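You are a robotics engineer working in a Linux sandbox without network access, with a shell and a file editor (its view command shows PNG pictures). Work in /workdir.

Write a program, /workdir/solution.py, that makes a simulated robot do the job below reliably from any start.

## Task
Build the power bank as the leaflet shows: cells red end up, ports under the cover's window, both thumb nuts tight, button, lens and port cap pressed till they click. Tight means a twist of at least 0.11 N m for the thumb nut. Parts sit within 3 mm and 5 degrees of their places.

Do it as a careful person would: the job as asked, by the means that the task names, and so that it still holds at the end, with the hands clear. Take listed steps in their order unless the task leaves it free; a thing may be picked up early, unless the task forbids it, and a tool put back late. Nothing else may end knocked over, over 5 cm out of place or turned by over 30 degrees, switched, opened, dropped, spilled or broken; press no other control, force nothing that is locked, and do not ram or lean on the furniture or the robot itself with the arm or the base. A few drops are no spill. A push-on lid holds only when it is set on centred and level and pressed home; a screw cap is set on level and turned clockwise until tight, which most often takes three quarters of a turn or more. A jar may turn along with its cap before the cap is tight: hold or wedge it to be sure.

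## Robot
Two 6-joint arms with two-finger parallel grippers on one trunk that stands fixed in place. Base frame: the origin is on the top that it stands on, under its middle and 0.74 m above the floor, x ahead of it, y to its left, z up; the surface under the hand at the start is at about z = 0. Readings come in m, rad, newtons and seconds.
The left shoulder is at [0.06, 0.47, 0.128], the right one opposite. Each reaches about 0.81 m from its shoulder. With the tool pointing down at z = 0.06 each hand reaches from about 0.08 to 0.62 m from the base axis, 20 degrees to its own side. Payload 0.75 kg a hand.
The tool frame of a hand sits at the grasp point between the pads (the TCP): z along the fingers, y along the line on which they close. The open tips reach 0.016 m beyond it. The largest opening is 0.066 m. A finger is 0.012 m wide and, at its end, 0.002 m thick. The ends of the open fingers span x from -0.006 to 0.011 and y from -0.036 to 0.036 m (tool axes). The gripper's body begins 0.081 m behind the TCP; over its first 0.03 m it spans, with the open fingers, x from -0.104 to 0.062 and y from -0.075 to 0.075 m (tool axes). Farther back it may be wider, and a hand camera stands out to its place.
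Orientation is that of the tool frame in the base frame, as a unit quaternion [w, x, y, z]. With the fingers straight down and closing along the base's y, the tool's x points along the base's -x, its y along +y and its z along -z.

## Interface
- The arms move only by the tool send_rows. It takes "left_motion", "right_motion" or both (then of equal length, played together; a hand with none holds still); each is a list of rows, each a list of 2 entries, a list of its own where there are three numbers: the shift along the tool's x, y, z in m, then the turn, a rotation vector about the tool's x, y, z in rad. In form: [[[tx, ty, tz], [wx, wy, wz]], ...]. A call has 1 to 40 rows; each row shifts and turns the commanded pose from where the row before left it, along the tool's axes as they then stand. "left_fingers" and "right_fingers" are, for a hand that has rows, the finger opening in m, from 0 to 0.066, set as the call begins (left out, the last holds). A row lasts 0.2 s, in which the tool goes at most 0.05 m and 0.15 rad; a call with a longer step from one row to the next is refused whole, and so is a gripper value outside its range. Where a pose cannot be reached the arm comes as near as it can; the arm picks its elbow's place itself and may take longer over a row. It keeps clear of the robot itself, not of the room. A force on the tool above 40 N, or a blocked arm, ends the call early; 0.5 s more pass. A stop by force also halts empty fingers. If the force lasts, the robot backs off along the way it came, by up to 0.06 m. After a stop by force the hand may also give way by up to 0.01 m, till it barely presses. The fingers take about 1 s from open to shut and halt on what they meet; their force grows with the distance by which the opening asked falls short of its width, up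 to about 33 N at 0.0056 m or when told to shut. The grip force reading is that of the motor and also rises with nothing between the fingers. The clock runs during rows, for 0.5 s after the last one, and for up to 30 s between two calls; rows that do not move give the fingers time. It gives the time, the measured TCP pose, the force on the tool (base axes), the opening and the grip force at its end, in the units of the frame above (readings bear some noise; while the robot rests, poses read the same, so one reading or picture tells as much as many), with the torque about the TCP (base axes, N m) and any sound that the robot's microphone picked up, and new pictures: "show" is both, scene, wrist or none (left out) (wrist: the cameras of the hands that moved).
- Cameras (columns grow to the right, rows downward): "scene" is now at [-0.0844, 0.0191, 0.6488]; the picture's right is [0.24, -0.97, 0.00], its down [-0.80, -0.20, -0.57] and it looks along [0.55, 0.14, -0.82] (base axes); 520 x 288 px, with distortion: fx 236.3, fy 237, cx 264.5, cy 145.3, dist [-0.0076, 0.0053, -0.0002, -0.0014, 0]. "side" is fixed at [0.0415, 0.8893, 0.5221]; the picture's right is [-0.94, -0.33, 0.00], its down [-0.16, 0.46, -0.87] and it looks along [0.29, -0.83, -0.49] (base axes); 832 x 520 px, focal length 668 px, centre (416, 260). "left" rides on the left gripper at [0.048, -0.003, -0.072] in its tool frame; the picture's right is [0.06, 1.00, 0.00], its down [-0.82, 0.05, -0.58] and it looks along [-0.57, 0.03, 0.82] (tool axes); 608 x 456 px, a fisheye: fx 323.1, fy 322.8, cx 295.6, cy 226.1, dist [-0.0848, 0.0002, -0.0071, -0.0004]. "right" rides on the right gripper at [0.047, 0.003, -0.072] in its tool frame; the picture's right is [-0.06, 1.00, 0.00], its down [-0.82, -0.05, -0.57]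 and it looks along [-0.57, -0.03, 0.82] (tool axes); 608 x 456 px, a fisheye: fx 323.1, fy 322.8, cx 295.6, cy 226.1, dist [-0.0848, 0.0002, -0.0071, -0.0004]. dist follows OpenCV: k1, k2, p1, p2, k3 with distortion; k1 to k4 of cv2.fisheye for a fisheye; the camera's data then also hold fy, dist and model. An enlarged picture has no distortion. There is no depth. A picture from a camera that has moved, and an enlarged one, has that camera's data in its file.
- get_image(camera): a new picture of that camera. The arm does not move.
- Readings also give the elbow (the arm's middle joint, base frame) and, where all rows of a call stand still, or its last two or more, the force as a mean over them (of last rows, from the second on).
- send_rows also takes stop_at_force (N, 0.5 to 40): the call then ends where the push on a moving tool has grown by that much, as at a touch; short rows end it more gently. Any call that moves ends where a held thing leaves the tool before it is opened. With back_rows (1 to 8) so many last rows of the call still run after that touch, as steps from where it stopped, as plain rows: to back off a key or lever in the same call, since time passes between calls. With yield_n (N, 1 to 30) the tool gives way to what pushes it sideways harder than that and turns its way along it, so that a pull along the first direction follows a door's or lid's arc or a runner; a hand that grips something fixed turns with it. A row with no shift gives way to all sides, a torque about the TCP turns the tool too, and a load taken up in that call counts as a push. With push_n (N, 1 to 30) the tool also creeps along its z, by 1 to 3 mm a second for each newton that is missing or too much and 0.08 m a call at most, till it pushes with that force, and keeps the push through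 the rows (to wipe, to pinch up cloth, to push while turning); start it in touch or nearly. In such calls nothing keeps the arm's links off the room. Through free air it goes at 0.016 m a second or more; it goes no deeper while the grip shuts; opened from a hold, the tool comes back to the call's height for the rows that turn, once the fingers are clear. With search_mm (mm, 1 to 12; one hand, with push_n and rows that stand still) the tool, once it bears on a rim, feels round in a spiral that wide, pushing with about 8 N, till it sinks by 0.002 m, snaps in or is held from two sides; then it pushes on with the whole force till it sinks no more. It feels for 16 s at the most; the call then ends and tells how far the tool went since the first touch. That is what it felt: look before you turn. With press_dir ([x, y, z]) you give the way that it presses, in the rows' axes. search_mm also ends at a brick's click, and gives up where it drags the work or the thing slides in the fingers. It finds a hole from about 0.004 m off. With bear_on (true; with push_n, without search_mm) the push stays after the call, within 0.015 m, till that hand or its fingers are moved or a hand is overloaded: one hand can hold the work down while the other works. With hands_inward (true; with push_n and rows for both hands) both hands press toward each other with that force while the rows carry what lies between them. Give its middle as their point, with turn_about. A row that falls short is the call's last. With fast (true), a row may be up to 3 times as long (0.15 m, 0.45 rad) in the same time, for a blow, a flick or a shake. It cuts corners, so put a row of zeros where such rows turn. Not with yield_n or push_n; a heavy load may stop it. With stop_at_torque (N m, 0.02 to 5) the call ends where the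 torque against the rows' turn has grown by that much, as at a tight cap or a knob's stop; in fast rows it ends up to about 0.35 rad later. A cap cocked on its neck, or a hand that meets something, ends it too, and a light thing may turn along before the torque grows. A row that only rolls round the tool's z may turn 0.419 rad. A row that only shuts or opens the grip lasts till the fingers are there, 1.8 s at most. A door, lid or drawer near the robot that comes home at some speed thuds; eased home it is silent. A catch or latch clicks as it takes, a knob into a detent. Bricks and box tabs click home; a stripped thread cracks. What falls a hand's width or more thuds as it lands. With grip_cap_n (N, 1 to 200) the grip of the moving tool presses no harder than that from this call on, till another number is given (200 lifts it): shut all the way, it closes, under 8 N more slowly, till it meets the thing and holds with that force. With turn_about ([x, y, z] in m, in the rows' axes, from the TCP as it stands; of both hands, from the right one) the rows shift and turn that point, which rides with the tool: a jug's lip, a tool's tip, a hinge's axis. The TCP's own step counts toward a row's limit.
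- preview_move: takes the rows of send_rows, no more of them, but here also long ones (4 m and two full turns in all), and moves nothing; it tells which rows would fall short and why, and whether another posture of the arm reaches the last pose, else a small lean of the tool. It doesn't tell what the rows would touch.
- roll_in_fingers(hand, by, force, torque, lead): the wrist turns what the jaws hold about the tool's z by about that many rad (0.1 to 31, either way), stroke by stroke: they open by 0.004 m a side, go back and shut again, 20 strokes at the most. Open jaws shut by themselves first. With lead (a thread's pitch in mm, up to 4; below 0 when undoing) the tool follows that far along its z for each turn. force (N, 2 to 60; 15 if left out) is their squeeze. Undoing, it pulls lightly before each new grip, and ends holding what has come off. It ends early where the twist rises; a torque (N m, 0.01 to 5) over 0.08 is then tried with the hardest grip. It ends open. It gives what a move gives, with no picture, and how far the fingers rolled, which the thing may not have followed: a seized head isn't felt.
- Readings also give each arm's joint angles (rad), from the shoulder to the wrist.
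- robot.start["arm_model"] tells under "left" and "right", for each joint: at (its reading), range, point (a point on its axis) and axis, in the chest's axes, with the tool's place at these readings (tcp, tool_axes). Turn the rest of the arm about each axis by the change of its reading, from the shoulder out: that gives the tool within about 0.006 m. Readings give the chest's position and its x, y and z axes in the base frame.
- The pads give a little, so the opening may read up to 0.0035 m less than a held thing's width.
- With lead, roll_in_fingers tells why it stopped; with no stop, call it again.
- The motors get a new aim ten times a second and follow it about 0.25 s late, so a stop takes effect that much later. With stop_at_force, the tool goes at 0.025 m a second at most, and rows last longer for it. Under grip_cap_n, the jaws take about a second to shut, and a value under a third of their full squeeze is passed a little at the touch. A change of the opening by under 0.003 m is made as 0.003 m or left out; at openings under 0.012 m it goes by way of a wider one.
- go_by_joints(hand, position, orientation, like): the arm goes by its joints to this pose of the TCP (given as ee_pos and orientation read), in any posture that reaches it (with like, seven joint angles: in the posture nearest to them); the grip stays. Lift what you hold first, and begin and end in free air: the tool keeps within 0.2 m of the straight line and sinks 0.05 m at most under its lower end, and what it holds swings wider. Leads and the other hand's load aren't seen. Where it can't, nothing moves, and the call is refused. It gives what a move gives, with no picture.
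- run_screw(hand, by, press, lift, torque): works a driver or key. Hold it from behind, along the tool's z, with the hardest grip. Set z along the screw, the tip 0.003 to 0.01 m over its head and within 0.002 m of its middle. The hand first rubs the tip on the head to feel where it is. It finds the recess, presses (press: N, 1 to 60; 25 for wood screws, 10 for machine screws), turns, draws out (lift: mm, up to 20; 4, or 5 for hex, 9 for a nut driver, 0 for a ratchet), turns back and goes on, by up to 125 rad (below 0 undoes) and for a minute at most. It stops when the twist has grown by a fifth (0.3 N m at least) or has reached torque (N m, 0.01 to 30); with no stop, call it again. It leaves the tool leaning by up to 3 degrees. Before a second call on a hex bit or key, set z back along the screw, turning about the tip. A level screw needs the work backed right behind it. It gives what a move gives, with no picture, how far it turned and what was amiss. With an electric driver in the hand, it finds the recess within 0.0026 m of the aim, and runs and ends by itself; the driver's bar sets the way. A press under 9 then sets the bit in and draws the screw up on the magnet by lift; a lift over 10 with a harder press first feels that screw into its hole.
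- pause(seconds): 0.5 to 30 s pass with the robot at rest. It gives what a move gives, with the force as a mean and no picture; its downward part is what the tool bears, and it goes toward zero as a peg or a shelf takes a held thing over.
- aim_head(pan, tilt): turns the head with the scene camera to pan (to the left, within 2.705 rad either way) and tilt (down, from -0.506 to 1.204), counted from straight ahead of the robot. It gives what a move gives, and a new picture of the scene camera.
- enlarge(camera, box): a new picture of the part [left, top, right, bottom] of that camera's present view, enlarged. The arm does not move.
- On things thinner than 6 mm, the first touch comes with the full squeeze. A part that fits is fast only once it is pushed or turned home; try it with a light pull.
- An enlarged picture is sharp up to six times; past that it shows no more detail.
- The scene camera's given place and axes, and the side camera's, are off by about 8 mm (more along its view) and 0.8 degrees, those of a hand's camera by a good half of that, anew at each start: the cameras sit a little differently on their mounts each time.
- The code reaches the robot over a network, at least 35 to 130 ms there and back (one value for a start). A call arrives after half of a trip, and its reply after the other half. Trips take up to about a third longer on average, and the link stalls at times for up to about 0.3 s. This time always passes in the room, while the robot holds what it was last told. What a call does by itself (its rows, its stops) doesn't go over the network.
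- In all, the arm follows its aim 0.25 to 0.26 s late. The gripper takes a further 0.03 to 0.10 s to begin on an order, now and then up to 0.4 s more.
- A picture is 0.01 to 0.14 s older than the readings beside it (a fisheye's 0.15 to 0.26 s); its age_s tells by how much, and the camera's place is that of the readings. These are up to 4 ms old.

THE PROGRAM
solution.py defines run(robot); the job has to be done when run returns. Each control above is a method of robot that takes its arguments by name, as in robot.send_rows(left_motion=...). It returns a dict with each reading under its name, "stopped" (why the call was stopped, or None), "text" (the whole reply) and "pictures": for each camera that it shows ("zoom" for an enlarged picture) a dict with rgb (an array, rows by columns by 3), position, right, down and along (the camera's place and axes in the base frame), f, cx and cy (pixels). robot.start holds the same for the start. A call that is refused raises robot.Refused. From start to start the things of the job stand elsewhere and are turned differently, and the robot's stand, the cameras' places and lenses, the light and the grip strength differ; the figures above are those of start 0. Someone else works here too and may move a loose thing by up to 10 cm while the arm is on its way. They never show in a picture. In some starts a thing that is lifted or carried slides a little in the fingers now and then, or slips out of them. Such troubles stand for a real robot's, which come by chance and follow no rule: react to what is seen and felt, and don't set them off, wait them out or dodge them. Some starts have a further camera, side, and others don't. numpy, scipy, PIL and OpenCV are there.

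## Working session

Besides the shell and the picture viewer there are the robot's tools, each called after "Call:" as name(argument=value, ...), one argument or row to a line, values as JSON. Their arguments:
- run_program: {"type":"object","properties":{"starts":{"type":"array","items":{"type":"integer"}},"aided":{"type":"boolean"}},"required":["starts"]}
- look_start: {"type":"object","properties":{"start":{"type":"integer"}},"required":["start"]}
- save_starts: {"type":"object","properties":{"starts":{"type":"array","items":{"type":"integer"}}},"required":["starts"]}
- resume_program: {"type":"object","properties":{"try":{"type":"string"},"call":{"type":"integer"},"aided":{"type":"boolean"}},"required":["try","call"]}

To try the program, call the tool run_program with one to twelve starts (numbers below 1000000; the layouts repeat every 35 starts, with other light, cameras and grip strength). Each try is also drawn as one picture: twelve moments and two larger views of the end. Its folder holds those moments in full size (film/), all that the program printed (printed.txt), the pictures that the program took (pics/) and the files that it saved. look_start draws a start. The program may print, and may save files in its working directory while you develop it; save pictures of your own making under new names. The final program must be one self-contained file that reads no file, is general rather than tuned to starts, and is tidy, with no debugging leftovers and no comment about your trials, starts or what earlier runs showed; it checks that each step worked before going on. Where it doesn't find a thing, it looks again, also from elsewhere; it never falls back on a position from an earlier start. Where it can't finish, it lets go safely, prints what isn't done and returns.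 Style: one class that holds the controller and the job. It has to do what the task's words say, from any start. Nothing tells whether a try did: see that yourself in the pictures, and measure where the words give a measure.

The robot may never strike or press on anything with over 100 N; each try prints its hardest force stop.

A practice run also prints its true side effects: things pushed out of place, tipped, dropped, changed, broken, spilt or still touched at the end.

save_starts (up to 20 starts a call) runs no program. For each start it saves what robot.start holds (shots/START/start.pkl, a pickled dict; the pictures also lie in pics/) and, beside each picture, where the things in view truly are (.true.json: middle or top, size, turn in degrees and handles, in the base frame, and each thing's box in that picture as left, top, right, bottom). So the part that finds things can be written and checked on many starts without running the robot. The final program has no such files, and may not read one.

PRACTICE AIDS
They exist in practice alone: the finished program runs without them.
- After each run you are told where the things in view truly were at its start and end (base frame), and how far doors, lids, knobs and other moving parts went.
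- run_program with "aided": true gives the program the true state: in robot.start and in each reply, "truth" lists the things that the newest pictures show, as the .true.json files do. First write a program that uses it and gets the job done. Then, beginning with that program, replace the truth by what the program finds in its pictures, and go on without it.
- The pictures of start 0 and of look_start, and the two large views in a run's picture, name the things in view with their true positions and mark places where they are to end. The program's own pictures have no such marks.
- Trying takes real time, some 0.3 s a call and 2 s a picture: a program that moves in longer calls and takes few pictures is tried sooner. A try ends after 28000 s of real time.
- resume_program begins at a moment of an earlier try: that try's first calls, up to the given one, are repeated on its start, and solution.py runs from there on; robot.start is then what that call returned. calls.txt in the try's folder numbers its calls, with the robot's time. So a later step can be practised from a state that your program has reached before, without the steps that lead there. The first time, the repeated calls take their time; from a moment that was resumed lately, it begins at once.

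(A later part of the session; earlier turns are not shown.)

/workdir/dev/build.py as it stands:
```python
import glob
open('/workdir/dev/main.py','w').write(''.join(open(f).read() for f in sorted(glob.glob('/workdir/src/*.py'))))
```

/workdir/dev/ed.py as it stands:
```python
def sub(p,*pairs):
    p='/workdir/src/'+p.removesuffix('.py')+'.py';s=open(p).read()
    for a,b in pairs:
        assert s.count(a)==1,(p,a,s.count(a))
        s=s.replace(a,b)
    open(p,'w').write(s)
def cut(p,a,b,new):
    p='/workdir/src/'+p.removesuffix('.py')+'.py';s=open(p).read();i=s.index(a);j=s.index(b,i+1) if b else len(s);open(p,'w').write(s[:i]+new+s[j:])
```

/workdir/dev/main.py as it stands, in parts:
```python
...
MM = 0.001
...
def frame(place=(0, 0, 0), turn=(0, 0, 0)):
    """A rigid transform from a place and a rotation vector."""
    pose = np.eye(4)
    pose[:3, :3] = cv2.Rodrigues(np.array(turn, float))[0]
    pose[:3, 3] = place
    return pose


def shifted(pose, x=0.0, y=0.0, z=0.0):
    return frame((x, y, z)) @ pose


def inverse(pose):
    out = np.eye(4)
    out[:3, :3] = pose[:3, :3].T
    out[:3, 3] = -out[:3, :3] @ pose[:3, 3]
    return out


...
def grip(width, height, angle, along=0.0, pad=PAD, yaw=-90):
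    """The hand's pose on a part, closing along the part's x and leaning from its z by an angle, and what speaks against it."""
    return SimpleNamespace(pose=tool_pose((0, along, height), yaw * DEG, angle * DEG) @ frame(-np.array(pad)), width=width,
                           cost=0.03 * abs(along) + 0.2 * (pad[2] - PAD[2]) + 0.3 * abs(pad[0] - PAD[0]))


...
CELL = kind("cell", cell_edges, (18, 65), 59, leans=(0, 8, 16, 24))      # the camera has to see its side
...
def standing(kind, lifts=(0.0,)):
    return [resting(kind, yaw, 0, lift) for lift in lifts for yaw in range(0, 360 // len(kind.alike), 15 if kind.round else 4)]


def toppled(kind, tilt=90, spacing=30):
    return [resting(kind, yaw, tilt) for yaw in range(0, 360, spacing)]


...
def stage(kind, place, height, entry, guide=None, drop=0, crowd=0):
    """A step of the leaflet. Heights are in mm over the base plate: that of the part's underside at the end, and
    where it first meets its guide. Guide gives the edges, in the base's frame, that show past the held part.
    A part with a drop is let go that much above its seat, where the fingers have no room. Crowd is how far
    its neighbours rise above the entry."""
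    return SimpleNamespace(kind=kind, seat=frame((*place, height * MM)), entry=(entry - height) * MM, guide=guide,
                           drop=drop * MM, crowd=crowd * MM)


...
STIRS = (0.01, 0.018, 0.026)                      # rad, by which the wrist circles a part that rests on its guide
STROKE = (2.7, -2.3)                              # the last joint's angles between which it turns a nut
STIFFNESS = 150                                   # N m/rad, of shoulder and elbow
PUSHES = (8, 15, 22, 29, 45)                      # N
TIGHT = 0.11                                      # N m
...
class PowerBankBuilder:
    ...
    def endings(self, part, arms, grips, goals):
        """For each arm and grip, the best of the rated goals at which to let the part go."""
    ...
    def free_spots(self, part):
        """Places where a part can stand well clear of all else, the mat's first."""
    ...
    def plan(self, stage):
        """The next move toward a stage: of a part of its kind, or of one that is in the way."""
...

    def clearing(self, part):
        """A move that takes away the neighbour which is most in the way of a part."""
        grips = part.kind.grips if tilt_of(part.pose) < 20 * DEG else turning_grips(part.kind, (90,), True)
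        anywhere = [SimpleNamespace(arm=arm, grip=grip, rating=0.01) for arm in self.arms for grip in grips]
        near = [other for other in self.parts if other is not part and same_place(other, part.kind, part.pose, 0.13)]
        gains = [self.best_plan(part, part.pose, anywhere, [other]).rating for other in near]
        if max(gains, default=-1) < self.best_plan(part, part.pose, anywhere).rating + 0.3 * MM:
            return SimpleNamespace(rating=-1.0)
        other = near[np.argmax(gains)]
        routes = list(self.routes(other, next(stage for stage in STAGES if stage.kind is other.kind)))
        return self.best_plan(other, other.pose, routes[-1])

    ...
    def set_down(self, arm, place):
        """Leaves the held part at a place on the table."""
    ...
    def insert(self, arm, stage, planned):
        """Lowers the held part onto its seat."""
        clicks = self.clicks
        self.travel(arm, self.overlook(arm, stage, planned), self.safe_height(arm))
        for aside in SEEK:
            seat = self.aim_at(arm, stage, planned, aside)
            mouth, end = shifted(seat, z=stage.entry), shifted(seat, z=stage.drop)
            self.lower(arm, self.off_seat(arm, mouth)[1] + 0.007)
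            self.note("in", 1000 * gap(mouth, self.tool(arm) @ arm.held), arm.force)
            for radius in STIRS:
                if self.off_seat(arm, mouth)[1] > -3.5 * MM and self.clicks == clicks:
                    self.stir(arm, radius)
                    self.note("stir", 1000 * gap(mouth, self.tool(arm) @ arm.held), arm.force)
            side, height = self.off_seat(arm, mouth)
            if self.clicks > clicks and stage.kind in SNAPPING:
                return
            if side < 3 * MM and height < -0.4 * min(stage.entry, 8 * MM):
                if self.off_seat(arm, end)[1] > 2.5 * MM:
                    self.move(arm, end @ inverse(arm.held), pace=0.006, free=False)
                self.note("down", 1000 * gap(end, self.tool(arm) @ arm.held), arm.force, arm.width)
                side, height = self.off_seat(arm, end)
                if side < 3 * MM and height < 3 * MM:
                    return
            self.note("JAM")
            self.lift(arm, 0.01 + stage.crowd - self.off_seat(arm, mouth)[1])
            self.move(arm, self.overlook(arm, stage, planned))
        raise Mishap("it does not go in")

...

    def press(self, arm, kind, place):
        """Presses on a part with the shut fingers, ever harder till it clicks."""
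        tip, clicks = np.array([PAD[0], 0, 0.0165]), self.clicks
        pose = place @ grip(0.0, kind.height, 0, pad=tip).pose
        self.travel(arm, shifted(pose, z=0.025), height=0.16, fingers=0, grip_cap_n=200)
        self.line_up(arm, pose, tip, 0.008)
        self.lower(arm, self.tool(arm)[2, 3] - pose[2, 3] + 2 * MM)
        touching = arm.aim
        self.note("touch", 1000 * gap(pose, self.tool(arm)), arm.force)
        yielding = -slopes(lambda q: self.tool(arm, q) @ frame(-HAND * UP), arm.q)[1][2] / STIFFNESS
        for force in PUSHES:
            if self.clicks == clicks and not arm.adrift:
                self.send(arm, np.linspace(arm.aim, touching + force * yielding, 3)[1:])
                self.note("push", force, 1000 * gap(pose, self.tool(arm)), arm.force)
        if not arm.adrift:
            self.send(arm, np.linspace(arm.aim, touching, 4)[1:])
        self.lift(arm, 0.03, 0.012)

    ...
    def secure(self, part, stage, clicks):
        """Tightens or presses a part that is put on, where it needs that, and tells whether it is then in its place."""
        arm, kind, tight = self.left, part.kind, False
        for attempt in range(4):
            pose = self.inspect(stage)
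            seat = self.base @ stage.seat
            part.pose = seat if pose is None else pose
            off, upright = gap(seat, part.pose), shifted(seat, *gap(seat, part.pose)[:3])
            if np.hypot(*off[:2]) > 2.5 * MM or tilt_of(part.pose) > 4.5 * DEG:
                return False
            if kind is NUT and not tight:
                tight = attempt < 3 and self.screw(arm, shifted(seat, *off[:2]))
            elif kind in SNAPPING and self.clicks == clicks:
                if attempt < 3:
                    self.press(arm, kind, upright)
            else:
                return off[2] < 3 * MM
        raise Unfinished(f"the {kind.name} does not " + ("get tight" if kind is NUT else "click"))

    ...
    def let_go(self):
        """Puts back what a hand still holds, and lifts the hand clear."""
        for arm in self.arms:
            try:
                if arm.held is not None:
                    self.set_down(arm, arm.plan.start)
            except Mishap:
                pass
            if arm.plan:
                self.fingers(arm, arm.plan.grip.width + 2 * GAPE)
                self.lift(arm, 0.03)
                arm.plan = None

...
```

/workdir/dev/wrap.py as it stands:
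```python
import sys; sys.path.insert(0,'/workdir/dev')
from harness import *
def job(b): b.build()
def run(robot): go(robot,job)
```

```bash
cd /workdir && cat > tmp/e1.py <<'E'
import sys;sys.path.insert(0,'/workdir/dev')
from ed import *
sub('b_kit',('''    its neighbours rise above the entry."""
    return SimpleNamespace(kind=kind, seat=frame((*place, height * MM)), entry=(entry - height) * MM, guide=guide,
                           drop=drop * MM, crowd=crowd * MM)''','''    its neighbours rise above the entry, and bite how far it has to sink to count as in."""
    return SimpleNamespace(kind=kind, seat=frame((*place, height * MM)), entry=(entry - height) * MM, guide=guide,
                           drop=drop * MM, crowd=crowd * MM, bite=(4.5 if kind is CELL else 0.4 * min(entry - height, 8)) * MM)'''))
sub('f_hand',('''            for radius in STIRS:
''','''            for radius in STIRS * (stage.kind is not CELL):      # a cell would swing in the fingers
'''),('height < -0.4 * min(stage.entry, 8 * MM):','height < -stage.bite:'),
('self.set_down(arm, arm.plan.start)','self.set_down(arm, self.refuge(arm))'))
sub('e_plan',('''    def clearing(self, part):''','''    def refuge(self, arm):
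        """Where to leave the held part: where it was, or in the open if it is a cell, which might not stay up."""
        part, hold = arm.plan.part, SimpleNamespace(pose=inverse(arm.held), width=arm.plan.grip.width)
        rests = [(0.005, rest) for rest in standing(CELL)] + [(0.001, rest) for rest in toppled(CELL)]
        goals = [(worth, shifted(rest, *spot)) for spot in self.free_spots(part) for worth, rest in rests if part.kind is CELL]
        return next((ending.end for ending in self.endings(part, [arm], [hold], goals)), arm.plan.start)

    def clearing(self, part):'''))
E
python3 tmp/e1.py && python3 dev/build.py && cp dev/wrap.py solution.py && python3 -c "
import sys;sys.path.insert(0,'dev')
from main import *
print(len(standing(CELL)),len(toppled(CELL)))"
```

```text
1 12
```

```bash
cd /workdir && for r in 039_start44 039_start46 039_start47 039_start53 039_start54 039_start55; do echo $r; grep -E "^[0-9]+ (touch|push|TEXT)|stopped: a force|stopped" runs/$r/log.txt | grep -v -i "torque\|twist" | cut -c1-130 | awk '{printf "%s | ", $0; if ($2=="TEXT") printf "\n"}' | sed 's/\[[^]]*\] \[/[/g; s/TEXT {[^}]*}[^|]*/CLICK/g' | cut -c1-260; echo; done
```

```text
039_start44
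935 touch [-5.3  7.8  2.3] | 936 push 8 [ 1.3 -1.5 19.7] | 937 CLICK| left joints allow a turn about the tool's z of: [2.443, -3.665] | heard: snap | 
937 push 15 [ 0.5 -3.2 31.2] | 977 touch [-5.2  7.5  1.8] | 978 CLICK| left joints allow a turn about the tool's z of: [2.443, -3.491] | heard: snap | 
978 push 8 [-4.2  6.6 14.5] | 1021 touch [-0.6  1.5  5.7] | 1022 push 8 [ 2.8 -2.9 21.9] | 1023 CLICK| left joints allow a turn about the tool's z of: [2.269, -3.665] | heard: snap | 
1023 push 15 [ 5.1 -6.  30.9] | 

039_start46
887 touch [-2.3  4.   2.4] | 888 CLICK| left joints allow a turn about the tool's z of: [2.269, -3.665] | heard: snap | 
888 push 8 [-4.4  5.5 12.6] | 978 touch [-2.8  5.1  1.3] | 979 push 8 [ 1.4 -0.5 18.8] | 980 CLICK| left joints allow a turn about the tool's z of: [2.269, -3.665] | heard: snap | 
980 push 15 [ 5.9 -6.3 33.2] | 1036 CLICK| left joints allow a turn about the tool's z of: [2.269, -3.665] | heard: snap | 

039_start47
1133 touch [ 0.6 -1.8  5. ] | 1134 push 8 [-0.3  1.3 17.6] | 1135 CLICK| left joints allow a turn about the tool's z of: [2.443, -3.491] | heard: snap | 
1135 push 15 [ 2.4 -3.5 29.9] | 1175 touch [-0.9  1.6  5.7] | 1176 push 8 [-4.6  5.9 13.9] | 1177 CLICK| left joints allow a turn about the tool's z of: [2.443, -3.491] | heard: snap | 
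1177 push 15 [ 6.  -8.4 37.4] | 1212 CLICK| left joints allow a turn about the tool's z of: [5.585, -0.349] | heard: snap | 

039_start53
1029 touch [-1.8  2.9  5.1] | 1030 push 8 [-0.2 -0.2 18.4] | 1031 CLICK| left joints allow a turn about the tool's z of: [2.443, -3.665] | heard: snap | 
1031 push 15 [-1.8  1.7 29.2] | 1076 touch [-2.8  5.   4.3] | 1077 CLICK| left joints allow a turn about the tool's z of: [2.443, -3.491] | heard: snap | 
1077 push 8 [ 1.8 -2.5 21.1] | 1107 CLICK| left joints allow a turn about the tool's z of: [2.443, -3.491] | heard: snap | 

039_start54
970 touch [ 1.4 -2.8  5.7] | 971 push 8 [ 5.  -5.8 22. ] | 972 CLICK| left joints allow a turn about the tool's z of: [2.443, -3.665] | heard: snap | 
972 push 15 [ 6.5 -9.4 29.8] | 1011 touch [-5.2  8.3 -1.2] | 1012 CLICK| left joints allow a turn about the tool's z of: [2.443, -3.665] | heard: snap | 
1012 push 8 [ 1.  0. 17.] | 1056 touch [-1.7 -1.   5.4] | 1057 push 8 [-0.7  0.  17.6] | 1058 push 15 [ 0.2 -0.9 25.5] |   [1059] stopped: stopped in row 2 (left hand): the force on the tool passed its limit at 40 N (the readings are from after the st | 1059 C
1059 push 22 [-1.3 -0.7  0.6] | 

039_start55
896 touch [-4.3  7.6  0.4] | 897 push 8 [-0.5  0.7 16.6] | 898 CLICK| left joints allow a turn about the tool's z of: [2.443, -3.665] | heard: snap | 
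898 push 15 [ 3.9 -4.7 32.3] | 941 touch [-6.4  8.8 -1.5] | 942 push 8 [ 1.9 -3.8 19.9] | 943 CLICK| left joints allow a turn about the tool's z of: [2.443, -3.491] | heard: snap | 
943 push 15 [ 2.6 -3.4 28.6] | 975 CLICK| left joints allow a turn about the tool's z of: [2.443, -3.491] | heard: snap | 
```

```bash
cd /workdir && cat > tmp/e1.py <<'E'
import sys;sys.path.insert(0,'/workdir/dev')
from ed import *
sub('c_ctl',('STIFFNESS = 150 ','STIFFNESS = 260 '),('PUSHES = (8, 15, 22, 29, 45)                      # N','PUSHES = ((14, 21, 27, 32, 42), (21, 32, 50), (26, 55))      # N, for the first, second and third try'))
sub('f_hand',('def press(self, arm, kind, place):','def press(self, arm, kind, place, pushes):'),('for force in PUSHES:','for force in pushes:'),('self.press(arm, kind, upright)','self.press(arm, kind, upright, PUSHES[attempt])'))
E
python3 tmp/e1.py && python3 dev/build.py
```

```text
(no output)
```

Call:
run_program(
  starts=[87,83,56,57,59,61,67,69],
)

```text
start 87: the program ran to its end; ended at 1760 s after 1110 calls; force stops 0; side effects: none; picture: runs/044_start87/film.png
truly, at the start (base frame, m): cell cage middle [0.407, 0.242, 0.028], turned -49.0 degrees; cell middle [0.186, 0.521, 0.009], turned 33.0 degrees; cell middle [0.264, 0.407, 0.041], turned -146.0 degrees; cell middle [0.248, 0.34, 0.041], turned -90.0 degrees; cell middle [0.248, 0.29, 0.041], turned -90.0 degrees; cell middle [0.334, 0.453, 0.041], turned -154.0 degrees; cell middle [0.3, 0.39, 0.041], turned -90.0 degrees; cell middle [0.3, 0.34, 0.041], turned -90.0 degrees; cell middle [0.3, 0.29, 0.041], turned -90.0 degrees; contact plate middle [0.251, 0.01, 0.022], turned -90.0 degrees; spacer middle [0.246, -0.119, 0.014], turned -11.0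 degrees; spacer middle [0.198, -0.132, 0.006], turned -61.0 degrees; charger board middle [0.331, 0.01, 0.026], turned -90.0 degrees; orange case middle [0.447, 0.405, 0.054], turned -114.0 degrees; top cover middle [0.418, 0.01, 0.026], turned -90.0 degrees; thumb nut middle [0.292, -0.127, 0.015], turned -70.0 degrees
truly, at the end (base frame, m): cell cage middle [0.308, 0.171, 0.036], turned -91.0 degrees; cell middle [0.297, 0.203, 0.048], turned -165.0 degrees; cell middle [0.297, 0.14, 0.048], turned -154.0 degrees; cell middle [0.319, 0.203, 0.048], turned 33.0 degrees; cell middle [0.318, 0.139, 0.048], turned -170.0 degrees; cell middle [0.297, 0.182, 0.048], turned -175.0 degrees; cell middle [0.297, 0.161, 0.048], turned -109.0 degrees; cell middle [0.318, 0.16, 0.048], turned -154.0 degrees; cell middle [0.319, 0.182, 0.048], turned -147.0 degrees; contact plate middle [0.307, 0.171, 0.083], turned -90.0 degrees; spacer middle [0.308, 0.223, 0.091], turned 174.0 degrees; spacer middle [0.307, 0.119, 0.091], turned -27.0 degrees; charger board middle [0.307, 0.171, 0.103], turned -90.0 degrees; orange case middle [0.307, 0.171, 0.062], turned 90.0 degrees; top cover middle [0.307, 0.171, 0.113], turned -90.0 degrees; thumb nut middle [0.307, 0.119, 0.119], turned -144.0 degrees
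489 stage 8 MISHAP it slipped out of the fingers
The power bank is built.
fitted 20 cpu 68.9 clock 1760 calls 1110

start 83: the program ran to its end; ended at 1878 s after 1112 calls; force stops 0; side effects: none; picture: runs/044_start83/film.png
truly, at the start (base frame, m): cell cage middle [0.454, 0.426, 0.028], turned -121.0 degrees; cell middle [0.252, 0.573, 0.009], turned 0.0 degrees; cell middle [0.248, 0.44, 0.041], turned -90.0 degrees; cell middle [0.248, 0.39, 0.041], turned -90.0 degrees; cell middle [0.248, 0.34, 0.041], turned -90.0 degrees; cell middle [0.3, 0.49, 0.041], turned -90.0 degrees; cell middle [0.3, 0.44, 0.041], turned -90.0 degrees; cell middle [0.282, 0.377, 0.041], turned 167.0 degrees; cell middle [0.293, 0.305, 0.041], turned 20.0 degrees; contact plate middle [0.251, 0.06, 0.022], turned -90.0 degrees; spacer middle [0.281, -0.017, 0.014], turned -27.0 degrees; spacer middle [0.201, -0.009, 0.006], turned 90.0 degrees; charger board middle [0.331, 0.06, 0.026], turned -90.0 degrees; orange case middle [0.362, 0.444, 0.054], turned 90.0 degrees; top cover middle [0.418, 0.06, 0.026], turned -90.0 degrees; thumb nut middle [0.316, -0.082, 0.015], turned 61.0 degrees
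truly, at the end (base frame, m): cell cage middle [0.308, 0.219, 0.036], turned -90.0 degrees; cell middle [0.297, 0.251, 0.048], turned -173.0 degrees; cell middle [0.318, 0.188, 0.048], turned 162.0 degrees; cell middle [0.319, 0.23, 0.048], turned -170.0 degrees; cell middle [0.319, 0.251, 0.048], turned -118.0 degrees; cell middle [0.298, 0.209, 0.048], turned -139.0 degrees; cell middle [0.297, 0.188, 0.048], turned -118.0 degrees; cell middle [0.318, 0.209, 0.048], turned 101.0 degrees; cell middle [0.297, 0.23, 0.048], turned 27.0 degrees; contact plate middle [0.308, 0.22, 0.083], turned -90.0 degrees; spacer middle [0.308, 0.271, 0.091], turned -44.0 degrees; spacer middle [0.308, 0.168, 0.091], turned 49.0 degrees; charger board middle [0.309, 0.22, 0.103], turned -91.0 degrees; orange case middle [0.308, 0.219, 0.062], turned 90.0 degrees; top cover middle [0.308, 0.22, 0.113], turned -90.0 degrees; thumb nut middle [0.309, 0.271, 0.119], turned 25.0 degrees
673 stage 13 JAM
The power bank is built.
fitted 20 cpu 109.8 clock 1878 calls 1112

start 56: the program ran to its end; ended at 1579 s after 1011 calls; force stops 0; side effects: none; picture: runs/044_start56/film.png
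truly, at the start (base frame, m): cell cage middle [0.408, 0.277, 0.028], turned 111.0 degrees; cell middle [0.213, 0.477, 0.041], turned 72.0 degrees; cell middle [0.248, 0.39, 0.041], turned -90.0 degrees; cell middle [0.248, 0.34, 0.041], turned -90.0 degrees; cell middle [0.248, 0.29, 0.041], turned -90.0 degrees; cell middle [0.27, 0.459, 0.041], turned 44.0 degrees; cell middle [0.3, 0.39, 0.041], turned -90.0 degrees; cell middle [0.3, 0.34, 0.041], turned -90.0 degrees; cell middle [0.3, 0.29, 0.041], turned -90.0 degrees; contact plate middle [0.251, 0.01, 0.022], turned -90.0 degrees; spacer middle [0.264, -0.148, 0.006], turned 61.0 degrees; spacer middle [0.235, -0.148, 0.006], turned 92.0 degrees; charger board middle [0.331, 0.01, 0.026], turned -90.0 degrees; orange case middle [0.413, 0.405, 0.054], turned -90.0 degrees; top cover middle [0.418, 0.01, 0.026], turned -90.0 degrees; thumb nut middle [0.258, -0.108, 0.015], turned 116.0 degrees
truly, at the end (base frame, m): cell cage middle [0.307, 0.171, 0.036], turned 89.0 degrees; cell middle [0.297, 0.203, 0.048], turned -106.0 degrees; cell middle [0.318, 0.202, 0.048], turned -122.0 degrees; cell middle [0.296, 0.16, 0.048], turned -100.0 degrees; cell middle [0.296, 0.182, 0.048], turned 11.0 degrees; cell middle [0.296, 0.139, 0.048], turned 10.0 degrees; cell middle [0.318, 0.139, 0.048], turned 167.0 degrees; cell middle [0.317, 0.16, 0.048], turned -150.0 degrees; cell middle [0.318, 0.181, 0.048], turned -148.0 degrees; contact plate middle [0.308, 0.171, 0.083], turned -90.0 degrees; spacer middle [0.307, 0.119, 0.091], turned 5.0 degrees; spacer middle [0.308, 0.223, 0.091], turned 34.0 degrees; charger board middle [0.307, 0.171, 0.103], turned -91.0 degrees; orange case middle [0.307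, 0.171, 0.062], turned -90.0 degrees; top cover middle [0.308, 0.171, 0.113], turned -90.0 degrees; thumb nut middle [0.308, 0.223, 0.119], turned -1.0 degrees
The power bank is built.
fitted 20 cpu 56.7 clock 1579 calls 1011

start 57: the program ran to its end; ended at 1774 s after 1098 calls; force stops 0; side effects: none; picture: runs/044_start57/film.png
truly, at the start (base frame, m): cell cage middle [0.449, 0.294, 0.028], turned -173.0 degrees; cell middle [0.248, 0.44, 0.041], turned -90.0 degrees; cell middle [0.248, 0.39, 0.041], turned -90.0 degrees; cell middle [0.248, 0.34, 0.041], turned -90.0 degrees; cell middle [0.248, 0.29, 0.041], turned -90.0 degrees; cell middle [0.3, 0.44, 0.041], turned -90.0 degrees; cell middle [0.3, 0.39, 0.041], turned -90.0 degrees; cell middle [0.3, 0.34, 0.041], turned -90.0 degrees; cell middle [0.292, 0.266, 0.041], turned -139.0 degrees; contact plate middle [0.251, 0.01, 0.022], turned -90.0 degrees; spacer middle [0.221, -0.137, 0.014], turned -70.0 degrees; spacer middle [0.3, -0.15, 0.006], turned 78.0 degrees; charger board middle [0.331, 0.01, 0.026], turned -90.0 degrees; orange case middle [0.413, 0.405, 0.054], turned -90.0 degrees; top cover middle [0.418, 0.01, 0.026], turned -90.0 degrees; thumb nut middle [0.331, -0.15, 0.009], turned 179.0 degrees
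truly, at the end (base frame, m): cell cage middle [0.307, 0.171, 0.036], turned -90.0 degrees; cell middle [0.318, 0.203, 0.048], turned -119.0 degrees; cell middle [0.297, 0.161, 0.048], turned -102.0 degrees; cell middle [0.297, 0.139, 0.048], turned -101.0 degrees; cell middle [0.318, 0.161, 0.048], turned -157.0 degrees; cell middle [0.297, 0.182, 0.048], turned 4.0 degrees; cell middle [0.297, 0.204, 0.048], turned -33.0 degrees; contact plate middle [0.308, 0.172, 0.083], turned -90.0 degrees; spacer middle [0.308, 0.223, 0.091], turned 83.0 degrees; spacer middle [0.307, 0.12, 0.091], turned 22.0 degrees; charger board middle [0.307, 0.172, 0.103], turned -90.0 degrees; orange case middle [0.307, 0.172, 0.062], turned -90.0 degrees; top cover middle [0.307, 0.171, 0.113], turned -90.0 degrees; thumb nut middle [0.307, 0.119, 0.119], turned -135.0 degrees; thumb nut middle [0.308, 0.223, 0.119], turned -176.0 degrees; button cap middle [0.307, 0.159, 0.119], turned 107.0 degrees
318 stage 4 JAM
655 stage 15 MISHAP it is no longer where it was seen
748 stage 15 JAM
The power bank is built.
fitted 20 cpu 80.8 clock 1774 calls 1098

start 59: the program ran to its end; ended at 1603 s after 998 calls; force stops 0; side effects: none; picture: runs/044_start59/film.png
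truly, at the start (base frame, m): cell cage middle [0.438, 0.358, 0.028], turned 69.0 degrees; cell middle [0.218, 0.534, 0.041], turned 138.0 degrees; cell middle [0.248, 0.49, 0.041], turned -90.0 degrees; cell middle [0.248, 0.44, 0.041], turned -90.0 degrees; cell middle [0.248, 0.39, 0.041], turned -90.0 degrees; cell middle [0.3, 0.54, 0.041], turned -90.0 degrees; cell middle [0.3, 0.49, 0.041], turned -90.0 degrees; cell middle [0.3, 0.44, 0.041], turned -90.0 degrees; cell middle [0.33, 0.395, 0.041], turned 142.0 degrees; contact plate middle [0.251, 0.11, 0.022], turned -90.0 degrees; spacer middle [0.325, 0.032, 0.014], turned 36.0 degrees; spacer middle [0.32, -0.023, 0.014], turned -133.0 degrees; charger board middle [0.331, 0.11, 0.026], turned -90.0 degrees; orange case middle [0.413, 0.505, 0.054], turned -90.0 degrees; top cover middle [0.418, 0.11, 0.026], turned -90.0 degrees; thumb nut middle [0.272, -0.049, 0.008], turned 15.0 degrees
truly, at the end (base frame, m): cell cage middle [0.308, 0.27, 0.036], turned 89.0 degrees; cell middle [0.318, 0.259, 0.048], turned 25.0 degrees; cell middle [0.298, 0.281, 0.048], turned -131.0 degrees; cell middle [0.298, 0.302, 0.048], turned -25.0 degrees; cell middle [0.319, 0.28, 0.048], turned -161.0 degrees; cell middle [0.297, 0.259, 0.048], turned -147.0 degrees; cell middle [0.319, 0.301, 0.048], turned -163.0 degrees; cell middle [0.297, 0.238, 0.048], turned -107.0 degrees; cell middle [0.318, 0.238, 0.048], turned 42.0 degrees; contact plate middle [0.308, 0.27, 0.083], turned -90.0 degrees; spacer middle [0.308, 0.218, 0.091], turned -150.0 degrees; charger board middle [0.308, 0.269, 0.103], turned -91.0 degrees; orange case middle [0.308, 0.269, 0.062], turned 89.0 degrees; top cover middle [0.308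, 0.27, 0.113], turned -91.0 degrees; thumb nut middle [0.308, 0.218, 0.119], turned -44.0 degrees; thumb nut middle [0.309, 0.322, 0.119], turned -118.0 degrees
549 stage 13 MISHAP it slipped out of the fingers
The power bank is built.
fitted 20 cpu 49.5 clock 1603 calls 998

start 61: the program ran to its end; ended at 1744 s after 1040 calls; force stops 0; side effects: none; picture: runs/044_start61/film.png
truly, at the start (base frame, m): cell cage middle [0.418, 0.27, 0.028], turned -90.0 degrees; cell middle [0.227, 0.518, 0.009], turned 179.0 degrees; cell middle [0.248, 0.39, 0.041], turned -90.0 degrees; cell middle [0.248, 0.34, 0.041], turned -90.0 degrees; cell middle [0.248, 0.29, 0.041], turned -90.0 degrees; cell middle [0.34, 0.468, 0.041], turned -56.0 degrees; cell middle [0.3, 0.39, 0.041], turned -90.0 degrees; cell middle [0.3, 0.34, 0.041], turned -90.0 degrees; cell middle [0.334, 0.268, 0.041], turned 66.0 degrees; contact plate middle [0.251, 0.01, 0.022], turned -90.0 degrees; spacer middle [0.243, -0.092, 0.014], turned -90.0 degrees; spacer middle [0.3, -0.075, 0.014], turned -39.0 degrees; charger board middle [0.331, 0.01, 0.026], turned -90.0 degrees; orange case middle [0.413, 0.405, 0.054], turned -90.0 degrees; top cover middle [0.418, 0.01, 0.026], turned -90.0 degrees; thumb nut middle [0.244, -0.127, 0.015], turned 57.0 degrees
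truly, at the end (base frame, m): cell cage middle [0.308, 0.169, 0.036], turned -91.0 degrees; cell middle [0.298, 0.201, 0.048], turned -56.0 degrees; cell middle [0.318, 0.138, 0.048], turned 180.0 degrees; cell middle [0.319, 0.179, 0.048], turned -145.0 degrees; cell middle [0.318, 0.159, 0.048], turned -146.0 degrees; cell middle [0.297, 0.158, 0.048], turned -102.0 degrees; cell middle [0.319, 0.2, 0.048], turned 11.0 degrees; cell middle [0.297, 0.138, 0.048], turned -84.0 degrees; cell middle [0.297, 0.179, 0.048], turned 101.0 degrees; contact plate middle [0.308, 0.17, 0.083], turned -91.0 degrees; spacer middle [0.309, 0.221, 0.091], turned 114.0 degrees; spacer middle [0.307, 0.117, 0.091], turned -35.0 degrees; charger board middle [0.308, 0.169, 0.103], turned -91.0 degrees; orange case middle [0.308, 0.169, 0.062], turned -91.0 degrees; top cover middle [0.308, 0.169, 0.113], turned -91.0 degrees; thumb nut middle [0.307, 0.118, 0.119], turned -64.0 degrees
557 stage 11 JAM
571 stage 11 JAM
The power bank is built.
fitted 20 cpu 52.7 clock 1744 calls 1040

start 67: the program ran to its end; ended at 1735 s after 1036 calls; force stops 0; side effects: none; picture: runs/044_start67/film.png
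truly, at the start (base frame, m): cell cage middle [0.418, 0.27, 0.028], turned -90.0 degrees; cell middle [0.224, 0.521, 0.009], turned 0.0 degrees; cell middle [0.248, 0.39, 0.041], turned -90.0 degrees; cell middle [0.248, 0.34, 0.041], turned -90.0 degrees; cell middle [0.248, 0.29, 0.041], turned -90.0 degrees; cell middle [0.3, 0.44, 0.041], turned -90.0 degrees; cell middle [0.3, 0.39, 0.041], turned -90.0 degrees; cell middle [0.3, 0.34, 0.041], turned -90.0 degrees; cell middle [0.3, 0.29, 0.041], turned -90.0 degrees; contact plate middle [0.251, 0.01, 0.022], turned -90.0 degrees; spacer middle [0.263, -0.158, 0.006], turned -32.0 degrees; spacer middle [0.25, -0.118, 0.014], turned -138.0 degrees; charger board middle [0.331, 0.01, 0.026], turned -90.0 degrees; orange case middle [0.4, 0.393, 0.054], turned 167.0 degrees; top cover middle [0.418, 0.01, 0.026], turned -90.0 degrees; thumb nut middle [0.305, -0.149, 0.008], turned 52.0 degrees
truly, at the end (base frame, m): cell cage middle [0.308, 0.169, 0.036], turned -91.0 degrees; cell middle [0.298, 0.201, 0.048], turned 107.0 degrees; cell middle [0.318, 0.158, 0.048], turned -170.0 degrees; cell middle [0.319, 0.201, 0.048], turned -115.0 degrees; cell middle [0.297, 0.138, 0.048], turned -82.0 degrees; cell middle [0.298, 0.18, 0.048], turned -108.0 degrees; cell middle [0.298, 0.159, 0.048], turned -124.0 degrees; cell middle [0.318, 0.138, 0.048], turned 180.0 degrees; cell middle [0.319, 0.18, 0.048], turned -138.0 degrees; contact plate middle [0.308, 0.169, 0.083], turned -91.0 degrees; spacer middle [0.309, 0.221, 0.091], turned 39.0 degrees; charger board middle [0.308, 0.169, 0.103], turned -91.0 degrees; orange case middle [0.307, 0.17, 0.062], turned 89.0 degrees; top cover middle [0.308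, 0.17, 0.113], turned -91.0 degrees; thumb nut middle [0.307, 0.118, 0.119], turned 41.0 degrees; thumb nut middle [0.309, 0.222, 0.119], turned -72.0 degrees
The power bank is built.
fitted 20 cpu 50.0 clock 1735 calls 1036

start 69: the program ran to its end; ended at 1690 s after 1065 calls; force stops 0; side effects: none; picture: runs/044_start69/film.png
truly, at the start (base frame, m): cell cage middle [0.434, 0.318, 0.028], turned -71.0 degrees; cell middle [0.221, 0.576, 0.009], turned 179.0 degrees; cell middle [0.248, 0.44, 0.041], turned -90.0 degrees; cell middle [0.219, 0.379, 0.041], turned -40.0 degrees; cell middle [0.248, 0.34, 0.041], turned -90.0 degrees; cell middle [0.36, 0.49, 0.041], turned -90.0 degrees; cell middle [0.3, 0.44, 0.041], turned -90.0 degrees; cell middle [0.3, 0.39, 0.041], turned -90.0 degrees; cell middle [0.332, 0.332, 0.041], turned -126.0 degrees; contact plate middle [0.251, 0.06, 0.022], turned -90.0 degrees; spacer middle [0.271, -0.098, 0.006], turned 0.0 degrees; spacer middle [0.233, -0.054, 0.014], turned 90.0 degrees; charger board middle [0.331, 0.06, 0.026], turned -90.0 degrees; orange case middle [0.413, 0.455, 0.054], turned -90.0 degrees; top cover middle [0.418, 0.06, 0.026], turned -90.0 degrees; thumb nut middle [0.308, -0.072, 0.015], turned -93.0 degrees
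truly, at the end (base frame, m): cell cage middle [0.309, 0.219, 0.036], turned -91.0 degrees; cell middle [0.298, 0.251, 0.048], turned -19.0 degrees; cell middle [0.32, 0.23, 0.048], turned -169.0 degrees; cell middle [0.319, 0.187, 0.048], turned -131.0 degrees; cell middle [0.32, 0.251, 0.048], turned -118.0 degrees; cell middle [0.298, 0.208, 0.048], turned -149.0 degrees; cell middle [0.319, 0.209, 0.048], turned -168.0 degrees; cell middle [0.298, 0.187, 0.048], turned -101.0 degrees; cell middle [0.298, 0.23, 0.048], turned -131.0 degrees; contact plate middle [0.309, 0.22, 0.083], turned -91.0 degrees; spacer middle [0.309, 0.271, 0.091], turned -50.0 degrees; charger board middle [0.309, 0.219, 0.103], turned -91.0 degrees; orange case middle [0.308, 0.22, 0.062], turned -91.0 degrees; top cover middle [0.309, 0.219, 0.113], turned -91.0 degrees; thumb nut middle [0.309, 0.271, 0.119], turned -88.0 degrees; thumb nut middle [0.308, 0.167, 0.119], turned -165.0 degrees
679 stage 15 MISHAP it is no longer where it was seen
The power bank is built.
fitted 20 cpu 65.0 clock 1690 calls 1065
```

```bash
cd /workdir; show(){ echo "#### $1"; awk -v a=$2 -v b=$3 '$1+0>=a && $1+0<=b' runs/044_start$1/log.txt | grep -v -E "nudge|level|line " | cut -c1-${4:-200}; }; show 87 425 520; show 59 535 620; show 83 655 690
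```

```text
#### 87
426 measure cell [-0.45 -1.65  0.46 -1.55 -0.98  0.54] 0.85 0.94
429 at grip [  0.97  -0.62  -0.9    6.85   8.86 -10.88]
430 shut 0.0167 33.0 [  0.95  -0.66  -0.81   7.46   8.24 -10.38]
439 held cell [ 0.29 -1.17  0.14  5.17  2.99  7.07] 0.92 from plan [ 0.33  0.3   0.16 -5.98  7.06  0.  ]
443 set [-0.11  0.09  0.61  6.14 -0.23 -3.94] [-2.9  9.9  5.5]
453 identify cell [130.   170.15   8.89] ['cell t90 y-150 z9 0.74 86', 'cell t90 y30 z10 0.60 28', 'cell t1 y67 z32 0.12 -123']
453 PLAN left cell shift 2.5 alpha 58 [146.19 143.71   8.89] [360. 410.   8.] tilts 32 58
457 measure cell [-0.62  1.06  0.13  6.58  3.76  0.54] 1.0 0.96
460 at grip [-1.05  0.09  1.25 -3.13 -1.82 -7.05]
461 shut 0.0167 32.4 [-1.4  -0.21  1.23 -2.86 -2.86 -2.15]
466 held cell [  0.08   0.06   0.3    3.32 -10.07  -0.03] 0.89 from plan [-0.08 -0.35  2.17 -3.33 10.07 -0.  ]
470 set [  0.29  -0.69   0.81 -10.49  -1.21   2.48] [-6.   0.4  9.4]
480 identify cell [360.23 409.85  40.5 ] ['cell t0 y124 z40 0.91 182', 'cell t93 y-1 z14 0.12 -110', 'cell t93 y-178 z14 0.05 -166']
480 PLAN left cell fit 4.4 alpha 24 [360.62 408.68   8.  ] [296.39 202.72  28.02] tilts 24 24
484 measure cell [-0.53  0.44  0.3  -1.17 -3.47  1.09] 0.85 0.87
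487 at grip [ 0.25 -0.06 -0.58 -1.35 -3.7  -0.13]
488 shut 0.0167 33.1 [ 0.57 -0.11 -0.43 -1.43 -2.09 -1.09]
489 MISHAP it slipped out of the fingers
#### 59
539 stack [-1.07  0.77  0.17  0.   -0.    5.36] 1.0 48
539 inspect board [ 0.33 -0.28  0.97 -7.58 -1.32 -8.35] 0.77
539 PLAN left case fit 5.0 alpha 0 [412.96 405.26   8.  ] [306.93 170.77  16.17] tilts 0 0
543 measure case [-0.23 -0.22  0.14 -1.47 -0.35  4.17] 1.0 1.0
546 at grip [-0.37 -0.89 -0.18  2.72  1.41 -4.23]
547 shut 0.0576 13.4 [-0.37 -0.97 -0.19  2.88  1.4  -4.22]
549 MISHAP it slipped out of the fingers
589 survey case 412 405 54 y-0 t0; cover 418 9 22 y-0 t0; port cap 394 154 16 y7 t0; button 431 -92 14 y-175 t0; lens 431 108 14 y153 t0; thumb nut 429 -128 14 y-99 t0; thumb nut 272 -150 8 y-6 t18
589 PLAN left case fit 5.0 alpha 0 [412.3  405.19   8.  ] [306.93 170.77  16.17] tilts 0 0
594 measure case [-0.05 -0.16  0.19 -1.34 -0.1   2.8 ] 1.0 1.0
598 at grip [-0.04 -0.42 -0.33  3.63 -9.91  7.79]
599 shut 0.058 12.9 [-0.04 -0.18  1.12 -0.52 -9.55  7.78]
604 held case [ 0.36  0.64  0.04  8.77 -0.85  6.77] 0.95 from plan [ 0.36  0.78  1.19  8.77 -0.85  6.78]
609 in [-0.54  1.04 -6.77  4.94  9.53  1.67] [-5.3  3.5 -1.6]
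610 down [ 1.   -1.28  1.42  2.67 -0.37 -2.2 ] [0.7 0.3 4.2] 0.058
618 stack [-1.02  0.75  0.19  0.   -0.    4.84] 0.9 48
618 inspect case [ 0.05 -0.44 -0.15 -1.87  0.6   0.35] 0.85
618 PLAN left cover fit 4.8 alpha 0 [418.09   9.48  19.53] [306.98 170.75 115.69] tilts 0 0
#### 83
657 measure case [ 0.   -0.08 -0.01  1.24 -0.69  1.21] 0.97 1.0
661 at grip [ 0.01  0.13 -0.13 -2.3  -7.69 -5.21]
662 shut 0.0578 12.6 [ 0.15 -0.5   0.84  4.66 -7.03 -5.83]
667 held case [  1.1    0.29   0.03   5.06 -10.75  -5.22] 0.97 from plan [  1.1    0.21   0.89   5.03 -10.77  -5.19]
672 in [-0.08  0.48 -5.49  3.92  5.8   2.46] [-3.6  3.4 -0.4]
673 down [ 2.31 -2.24  4.82 -4.73 -7.79 -9.02] [ 3.4 -2.3  9.6] 0.0578
673 JAM
678 held case [-0.4   0.63  0.17  7.75  4.94 -0.22] 0.98 from plan [ 0.7   0.84  1.05 12.79 -5.83 -5.38]
684 in [ 0.05  0.38 -4.98 12.78 13.31  0.28] [-5.8  4.7 -1.5]
685 down [ 0.38 -1.27  2.22 -2.45 -4.03 -1.76] [ 1.4 -0.3  4.6] 0.0578
```

```bash
cd /workdir && grep -l "slipped out" runs/0*/log.txt | while read f; do echo "#### $f"; grep -B2 "slipped out" $f | grep -E "shut|MISHAP|held|stopped" | cut -c1-260; done; grep -h -i "thud" runs/0*/log.txt | cut -c1-200 | head
```

```text
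#### runs/016_start0/log.txt
134 shut 0.0167 33.0 [-0.88  0.38  1.05  0.29  1.34  1.37]
  [136] stopped: stopped in row 5 (left hand): the held thing left the tool; the commanded pose is now the measured one
136 MISHAP it slipped out of the fingers
#### runs/018_start0/log.txt
401 MISHAP it slipped out of the fingers
#### runs/021_start0/log.txt
410 shut 0.0578 13.2 [  0.02  -0.1    0.41 -10.08  -4.33  -5.99]
  [411] stopped: stopped in row 4 (left hand): the held thing left the tool; the commanded pose is now the measured one
412 MISHAP it slipped out of the fingers
#### runs/037_start38/log.txt
227 shut 0.0169 32.5 [-0.42  1.42  1.02 -1.61 -0.54  5.28]
  [228] stopped: stopped in row 4 (left hand): the held thing left the tool; the commanded pose is now the measured one
228 MISHAP it slipped out of the fingers
#### runs/044_start59/log.txt
547 shut 0.0576 13.4 [-0.37 -0.97 -0.19  2.88  1.4  -4.22]
  [548] stopped: stopped in row 4 (left hand): the held thing left the tool; the commanded pose is now the measured one
549 MISHAP it slipped out of the fingers
#### runs/044_start87/log.txt
488 shut 0.0167 33.1 [ 0.57 -0.11 -0.43 -1.43 -2.09 -1.09]
  [489] stopped: stopped in row 4 (left hand): the held thing left the tool; the commanded pose is now the measured one
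489 MISHAP it slipped out of the fingers
518 TEXT {'heard': 'thud'} clock: 686.6 | heard: thud | fingers rolled: 2.618 | strokes: 2 | stopped: the grip shut on nothing
```

```bash
cd /workdir && show(){ echo "#### $1"; awk -v a=$2 -v b=$3 '$1+0>=a && $1+0<=b' runs/044_start$1/log.txt | grep -v -E "nudge|level|line " | cut -c1-${4:-200}; }; show 61 540 590; show 57 648 770 230; show 69 672 745 230
```

```text
#### 61
540 measure spacer [ 0.04  0.47  0.91 -7.91 -0.26 -0.5 ] 0.98 1.0
544 at grip [ 1.12 -0.35 -0.47  2.57  1.69  5.86]
545 shut 0.0107 33.3 [ 0.92 -0.28  0.38  2.39  0.22  6.1 ]
550 held spacer [-0.32 -0.13 -0.24 -5.39  7.41 -0.19] 0.94 from plan [ 0.32 -0.84  0.01  5.39 -7.42  0.  ]
551 stack [-0.47  0.81  0.   -0.    0.    1.34] 1.0 24
556 in [-0.11 -0.34 -3.84 -0.99 -8.59 -5.74] [-5.   6.9 -1.3]
557 down [  1.63  -2.96   2.58 -11.13 -10.29  -4.55] [-2.4  2.5  7.5] 0.0107
557 JAM
562 held spacer [-0.    0.03 -0.12  1.22  2.72 -0.04] 0.96 from plan [  0.32  -0.88  -0.11   4.16 -10.13  -0.01]
563 stack [ 0.35 -0.33  0.   -0.    0.    7.49] 1.0 24
570 in [-0.18 -0.18 -5.45 16.85  4.51 -6.39] [-5.9  7.4 -1.4]
571 down [  1.89  -2.9    2.32 -12.24  -3.68  -4.6 ] [-1.3  1.3  8.2] 0.0107
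571 JAM
576 held spacer [ 0.02  0.1  -0.1   7.95 -1.26  0.15] 0.94 from plan [ 0.3  -0.98 -0.2  -3.78 -8.85 -0.06]
577 stack [ 0.39 -0.59 -0.    0.    0.    7.77] 1.0 24
581 in [ 0.22 -0.64 -3.13  7.25  4.14 -6.47] [-2.2  4.5  3.2]
582 stir [ 0.3  -0.23 -6.79 15.96  6.12 -6.59] [ 0.3 -1.1  4. ]
583 down [ 0.06 -2.05  1.48 -6.99 -3.29 -1.91] [-0.4  0.5  6.5] 0.0105
#### 57
650 stack [-0.74  0.18  0.06 -0.01 -0.01 10.82] 0.99 194
650 inspect cover [-0.02  0.05  0.07 -4.04 -4.29 -2.18] 0.99
650 PLAN right thumb nut shift 4.9 alpha 0 [404.85 -96.56   8.  ] [290.  10.   8.] tilts 0 0
655 measure thumb nut [0. 0. 0. 0. 0. 0.] 0.0 0.0
655 MISHAP it is no longer where it was seen
703 identify thumb nut [459.5 -32.5  14.5] ['thum t0 y-13 z14 0.69 46', 'thum t170 y75 z17 0.62 29', 'thum t98 y87 z16 0.49 -3', 'thum t83 y-88 z15 0.48 -4', 'thum t98 y171 z16 0.45 -11']
703 survey port cap 379 118 16 y133 t0; button 442 -122 14 y174 t0; lens 427 93 14 y177 t0; thumb nut 459 -33 14 y-13 t0; thumb nut 331 -150 9 y-1 t90
703 PLAN right thumb nut shift 4.6 alpha 16 [458.72 -32.89   8.  ] [290.  10.   8.] tilts 16 16
707 measure thumb nut [-0.15  0.2   0.26  1.61  1.43 -0.74] 1.0 0.72
711 at grip [ -1.31  -0.88  -0.24  -7.65 -10.36   4.6 ]
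712 shut 0.0165 33.2 [ -1.23  -0.88   0.03  -7.73 -10.37   4.54]
717 held thumb nut [-0.6  -0.01  0.02 -2.83 18.8  -0.14] 0.84 from plan [  0.52   1.62  -0.3   11.87 -14.85  -0.06]
720 set [-1.15  0.56  0.76 -1.73 -1.21 -0.13] [ -5.1 -11.8   4.4]
722 PLAN left thumb nut fit 4.4 alpha 0 [288.84  10.58   8.  ] [306.69 222.18 118.06] tilts 0 0
729 measure thumb nut [ 1.25  0.39 -0.14  1.09  0.15 -0.26] 0.97 0.78
734 at grip [ 1.83  0.32  3.13  6.12 16.44 -9.08]
735 shut 0.0165 33.2 [ 1.76  0.29  3.13  6.12 16.24 -9.04]
740 held thumb nut [-0.39  0.55  0.54  7.42 13.71  0.05] 0.96 from plan [ 0.3  -1.27  3.65 15.59  0.21 -0.01]
741 stack [-0.24 -0.22  0.07 -0.01 -0.01  7.06] 1.0 24
745 in [ 1.07 -0.78  0.1   6.32 -4.55 -5.2 ] [-6.8  5.1 12.9]
746 stir [ 2.23 -1.73 -0.44  7.21 -1.89 -2.24] [-0.4 -0.4 14.4]
747 stir [ 3.3  -2.08 -0.79  4.67 -4.15 -5.74] [-1.8  1.8 11.6]
748 stir [ 4.65 -2.94 -1.84  5.03 -7.99 -3.64] [ 2.7 -3.2 15.5]
748 JAM
753 held thumb nut [ -1.05   0.86   0.47 122.58 173.45  -2.27] 0.86 from plan [  0.53   0.07   4.15 226.86 -21.61  -2.03]
754 stack [-0.63  0.72  0.07 -0.01 -0.01  9.95] 1.0 24
758 in [ 0.11  0.2  -6.22 14.95  4.98 -5.74] [-3.7  3.7  1.4]
758 down [ 0.11  0.2  -0.72 14.95  4.98 -5.74] [-3.7  3.7  1.4] 0.0165
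765 stack [-0.79  0.86  0.18 -0.02 -0.02 17.49] 0.96 194
765 inspect thumb nut [-0.97 -0.95  4.87 -5.16 11.57 -6.67] 0.98
#### 69
672 set [ 0.7   1.58  0.04  4.18 -6.07  4.25] [-0.4 -2.3  3.4]
674 PLAN left thumb nut fit 4.4 alpha 0 [290.64 -48.46   8.  ] [307.04 221.72 118.2 ] tilts 0 0
679 measure thumb nut [0. 0. 0. 0. 0. 0.] 0.0 0.0
679 MISHAP it is no longer where it was seen
728 identify lens [237.5 -74.5  14. ] ['thum t2 y79 z15 0.85 84', 'thum t179 y-38 z18 0.65 36', 'thum t97 y4 z17 0.46 -10', 'thum t93 y90 z17 0.46 -10', 'thum t97 y-64 z17 0.43 -16']
728 survey port cap 364 227 16 y172 t0; button 431 -92 14 y-164 t0; thumb nut 238 -74 14 y79 t0; lens 370 97 14 y-165 t0; thumb nut 376 -103 14 y-91 t0
728 PLAN left thumb nut fit 4.4 alpha 0 [237.92 -74.45   8.  ] [307.04 221.72 118.2 ] tilts 0 0
732 measure thumb nut [ 0.3  -0.28 -0.17  0.02  0.77  0.3 ] 0.98 0.85
736 at grip [-1.12  0.71 -0.75  2.92 -7.66 -4.75]
737 shut 0.0167 33.0 [-1.1   0.94 -0.14  3.   -6.83 -5.62]
742 held thumb nut [ -0.58   0.24   0.98 -19.61  19.53   0.03] 0.86 from plan [-0.07  1.81  0.87  7.41 26.67  0.05]
743 stack [ 0.64  0.01  0.21 -0.   -0.01  4.36] 1.0 24
```

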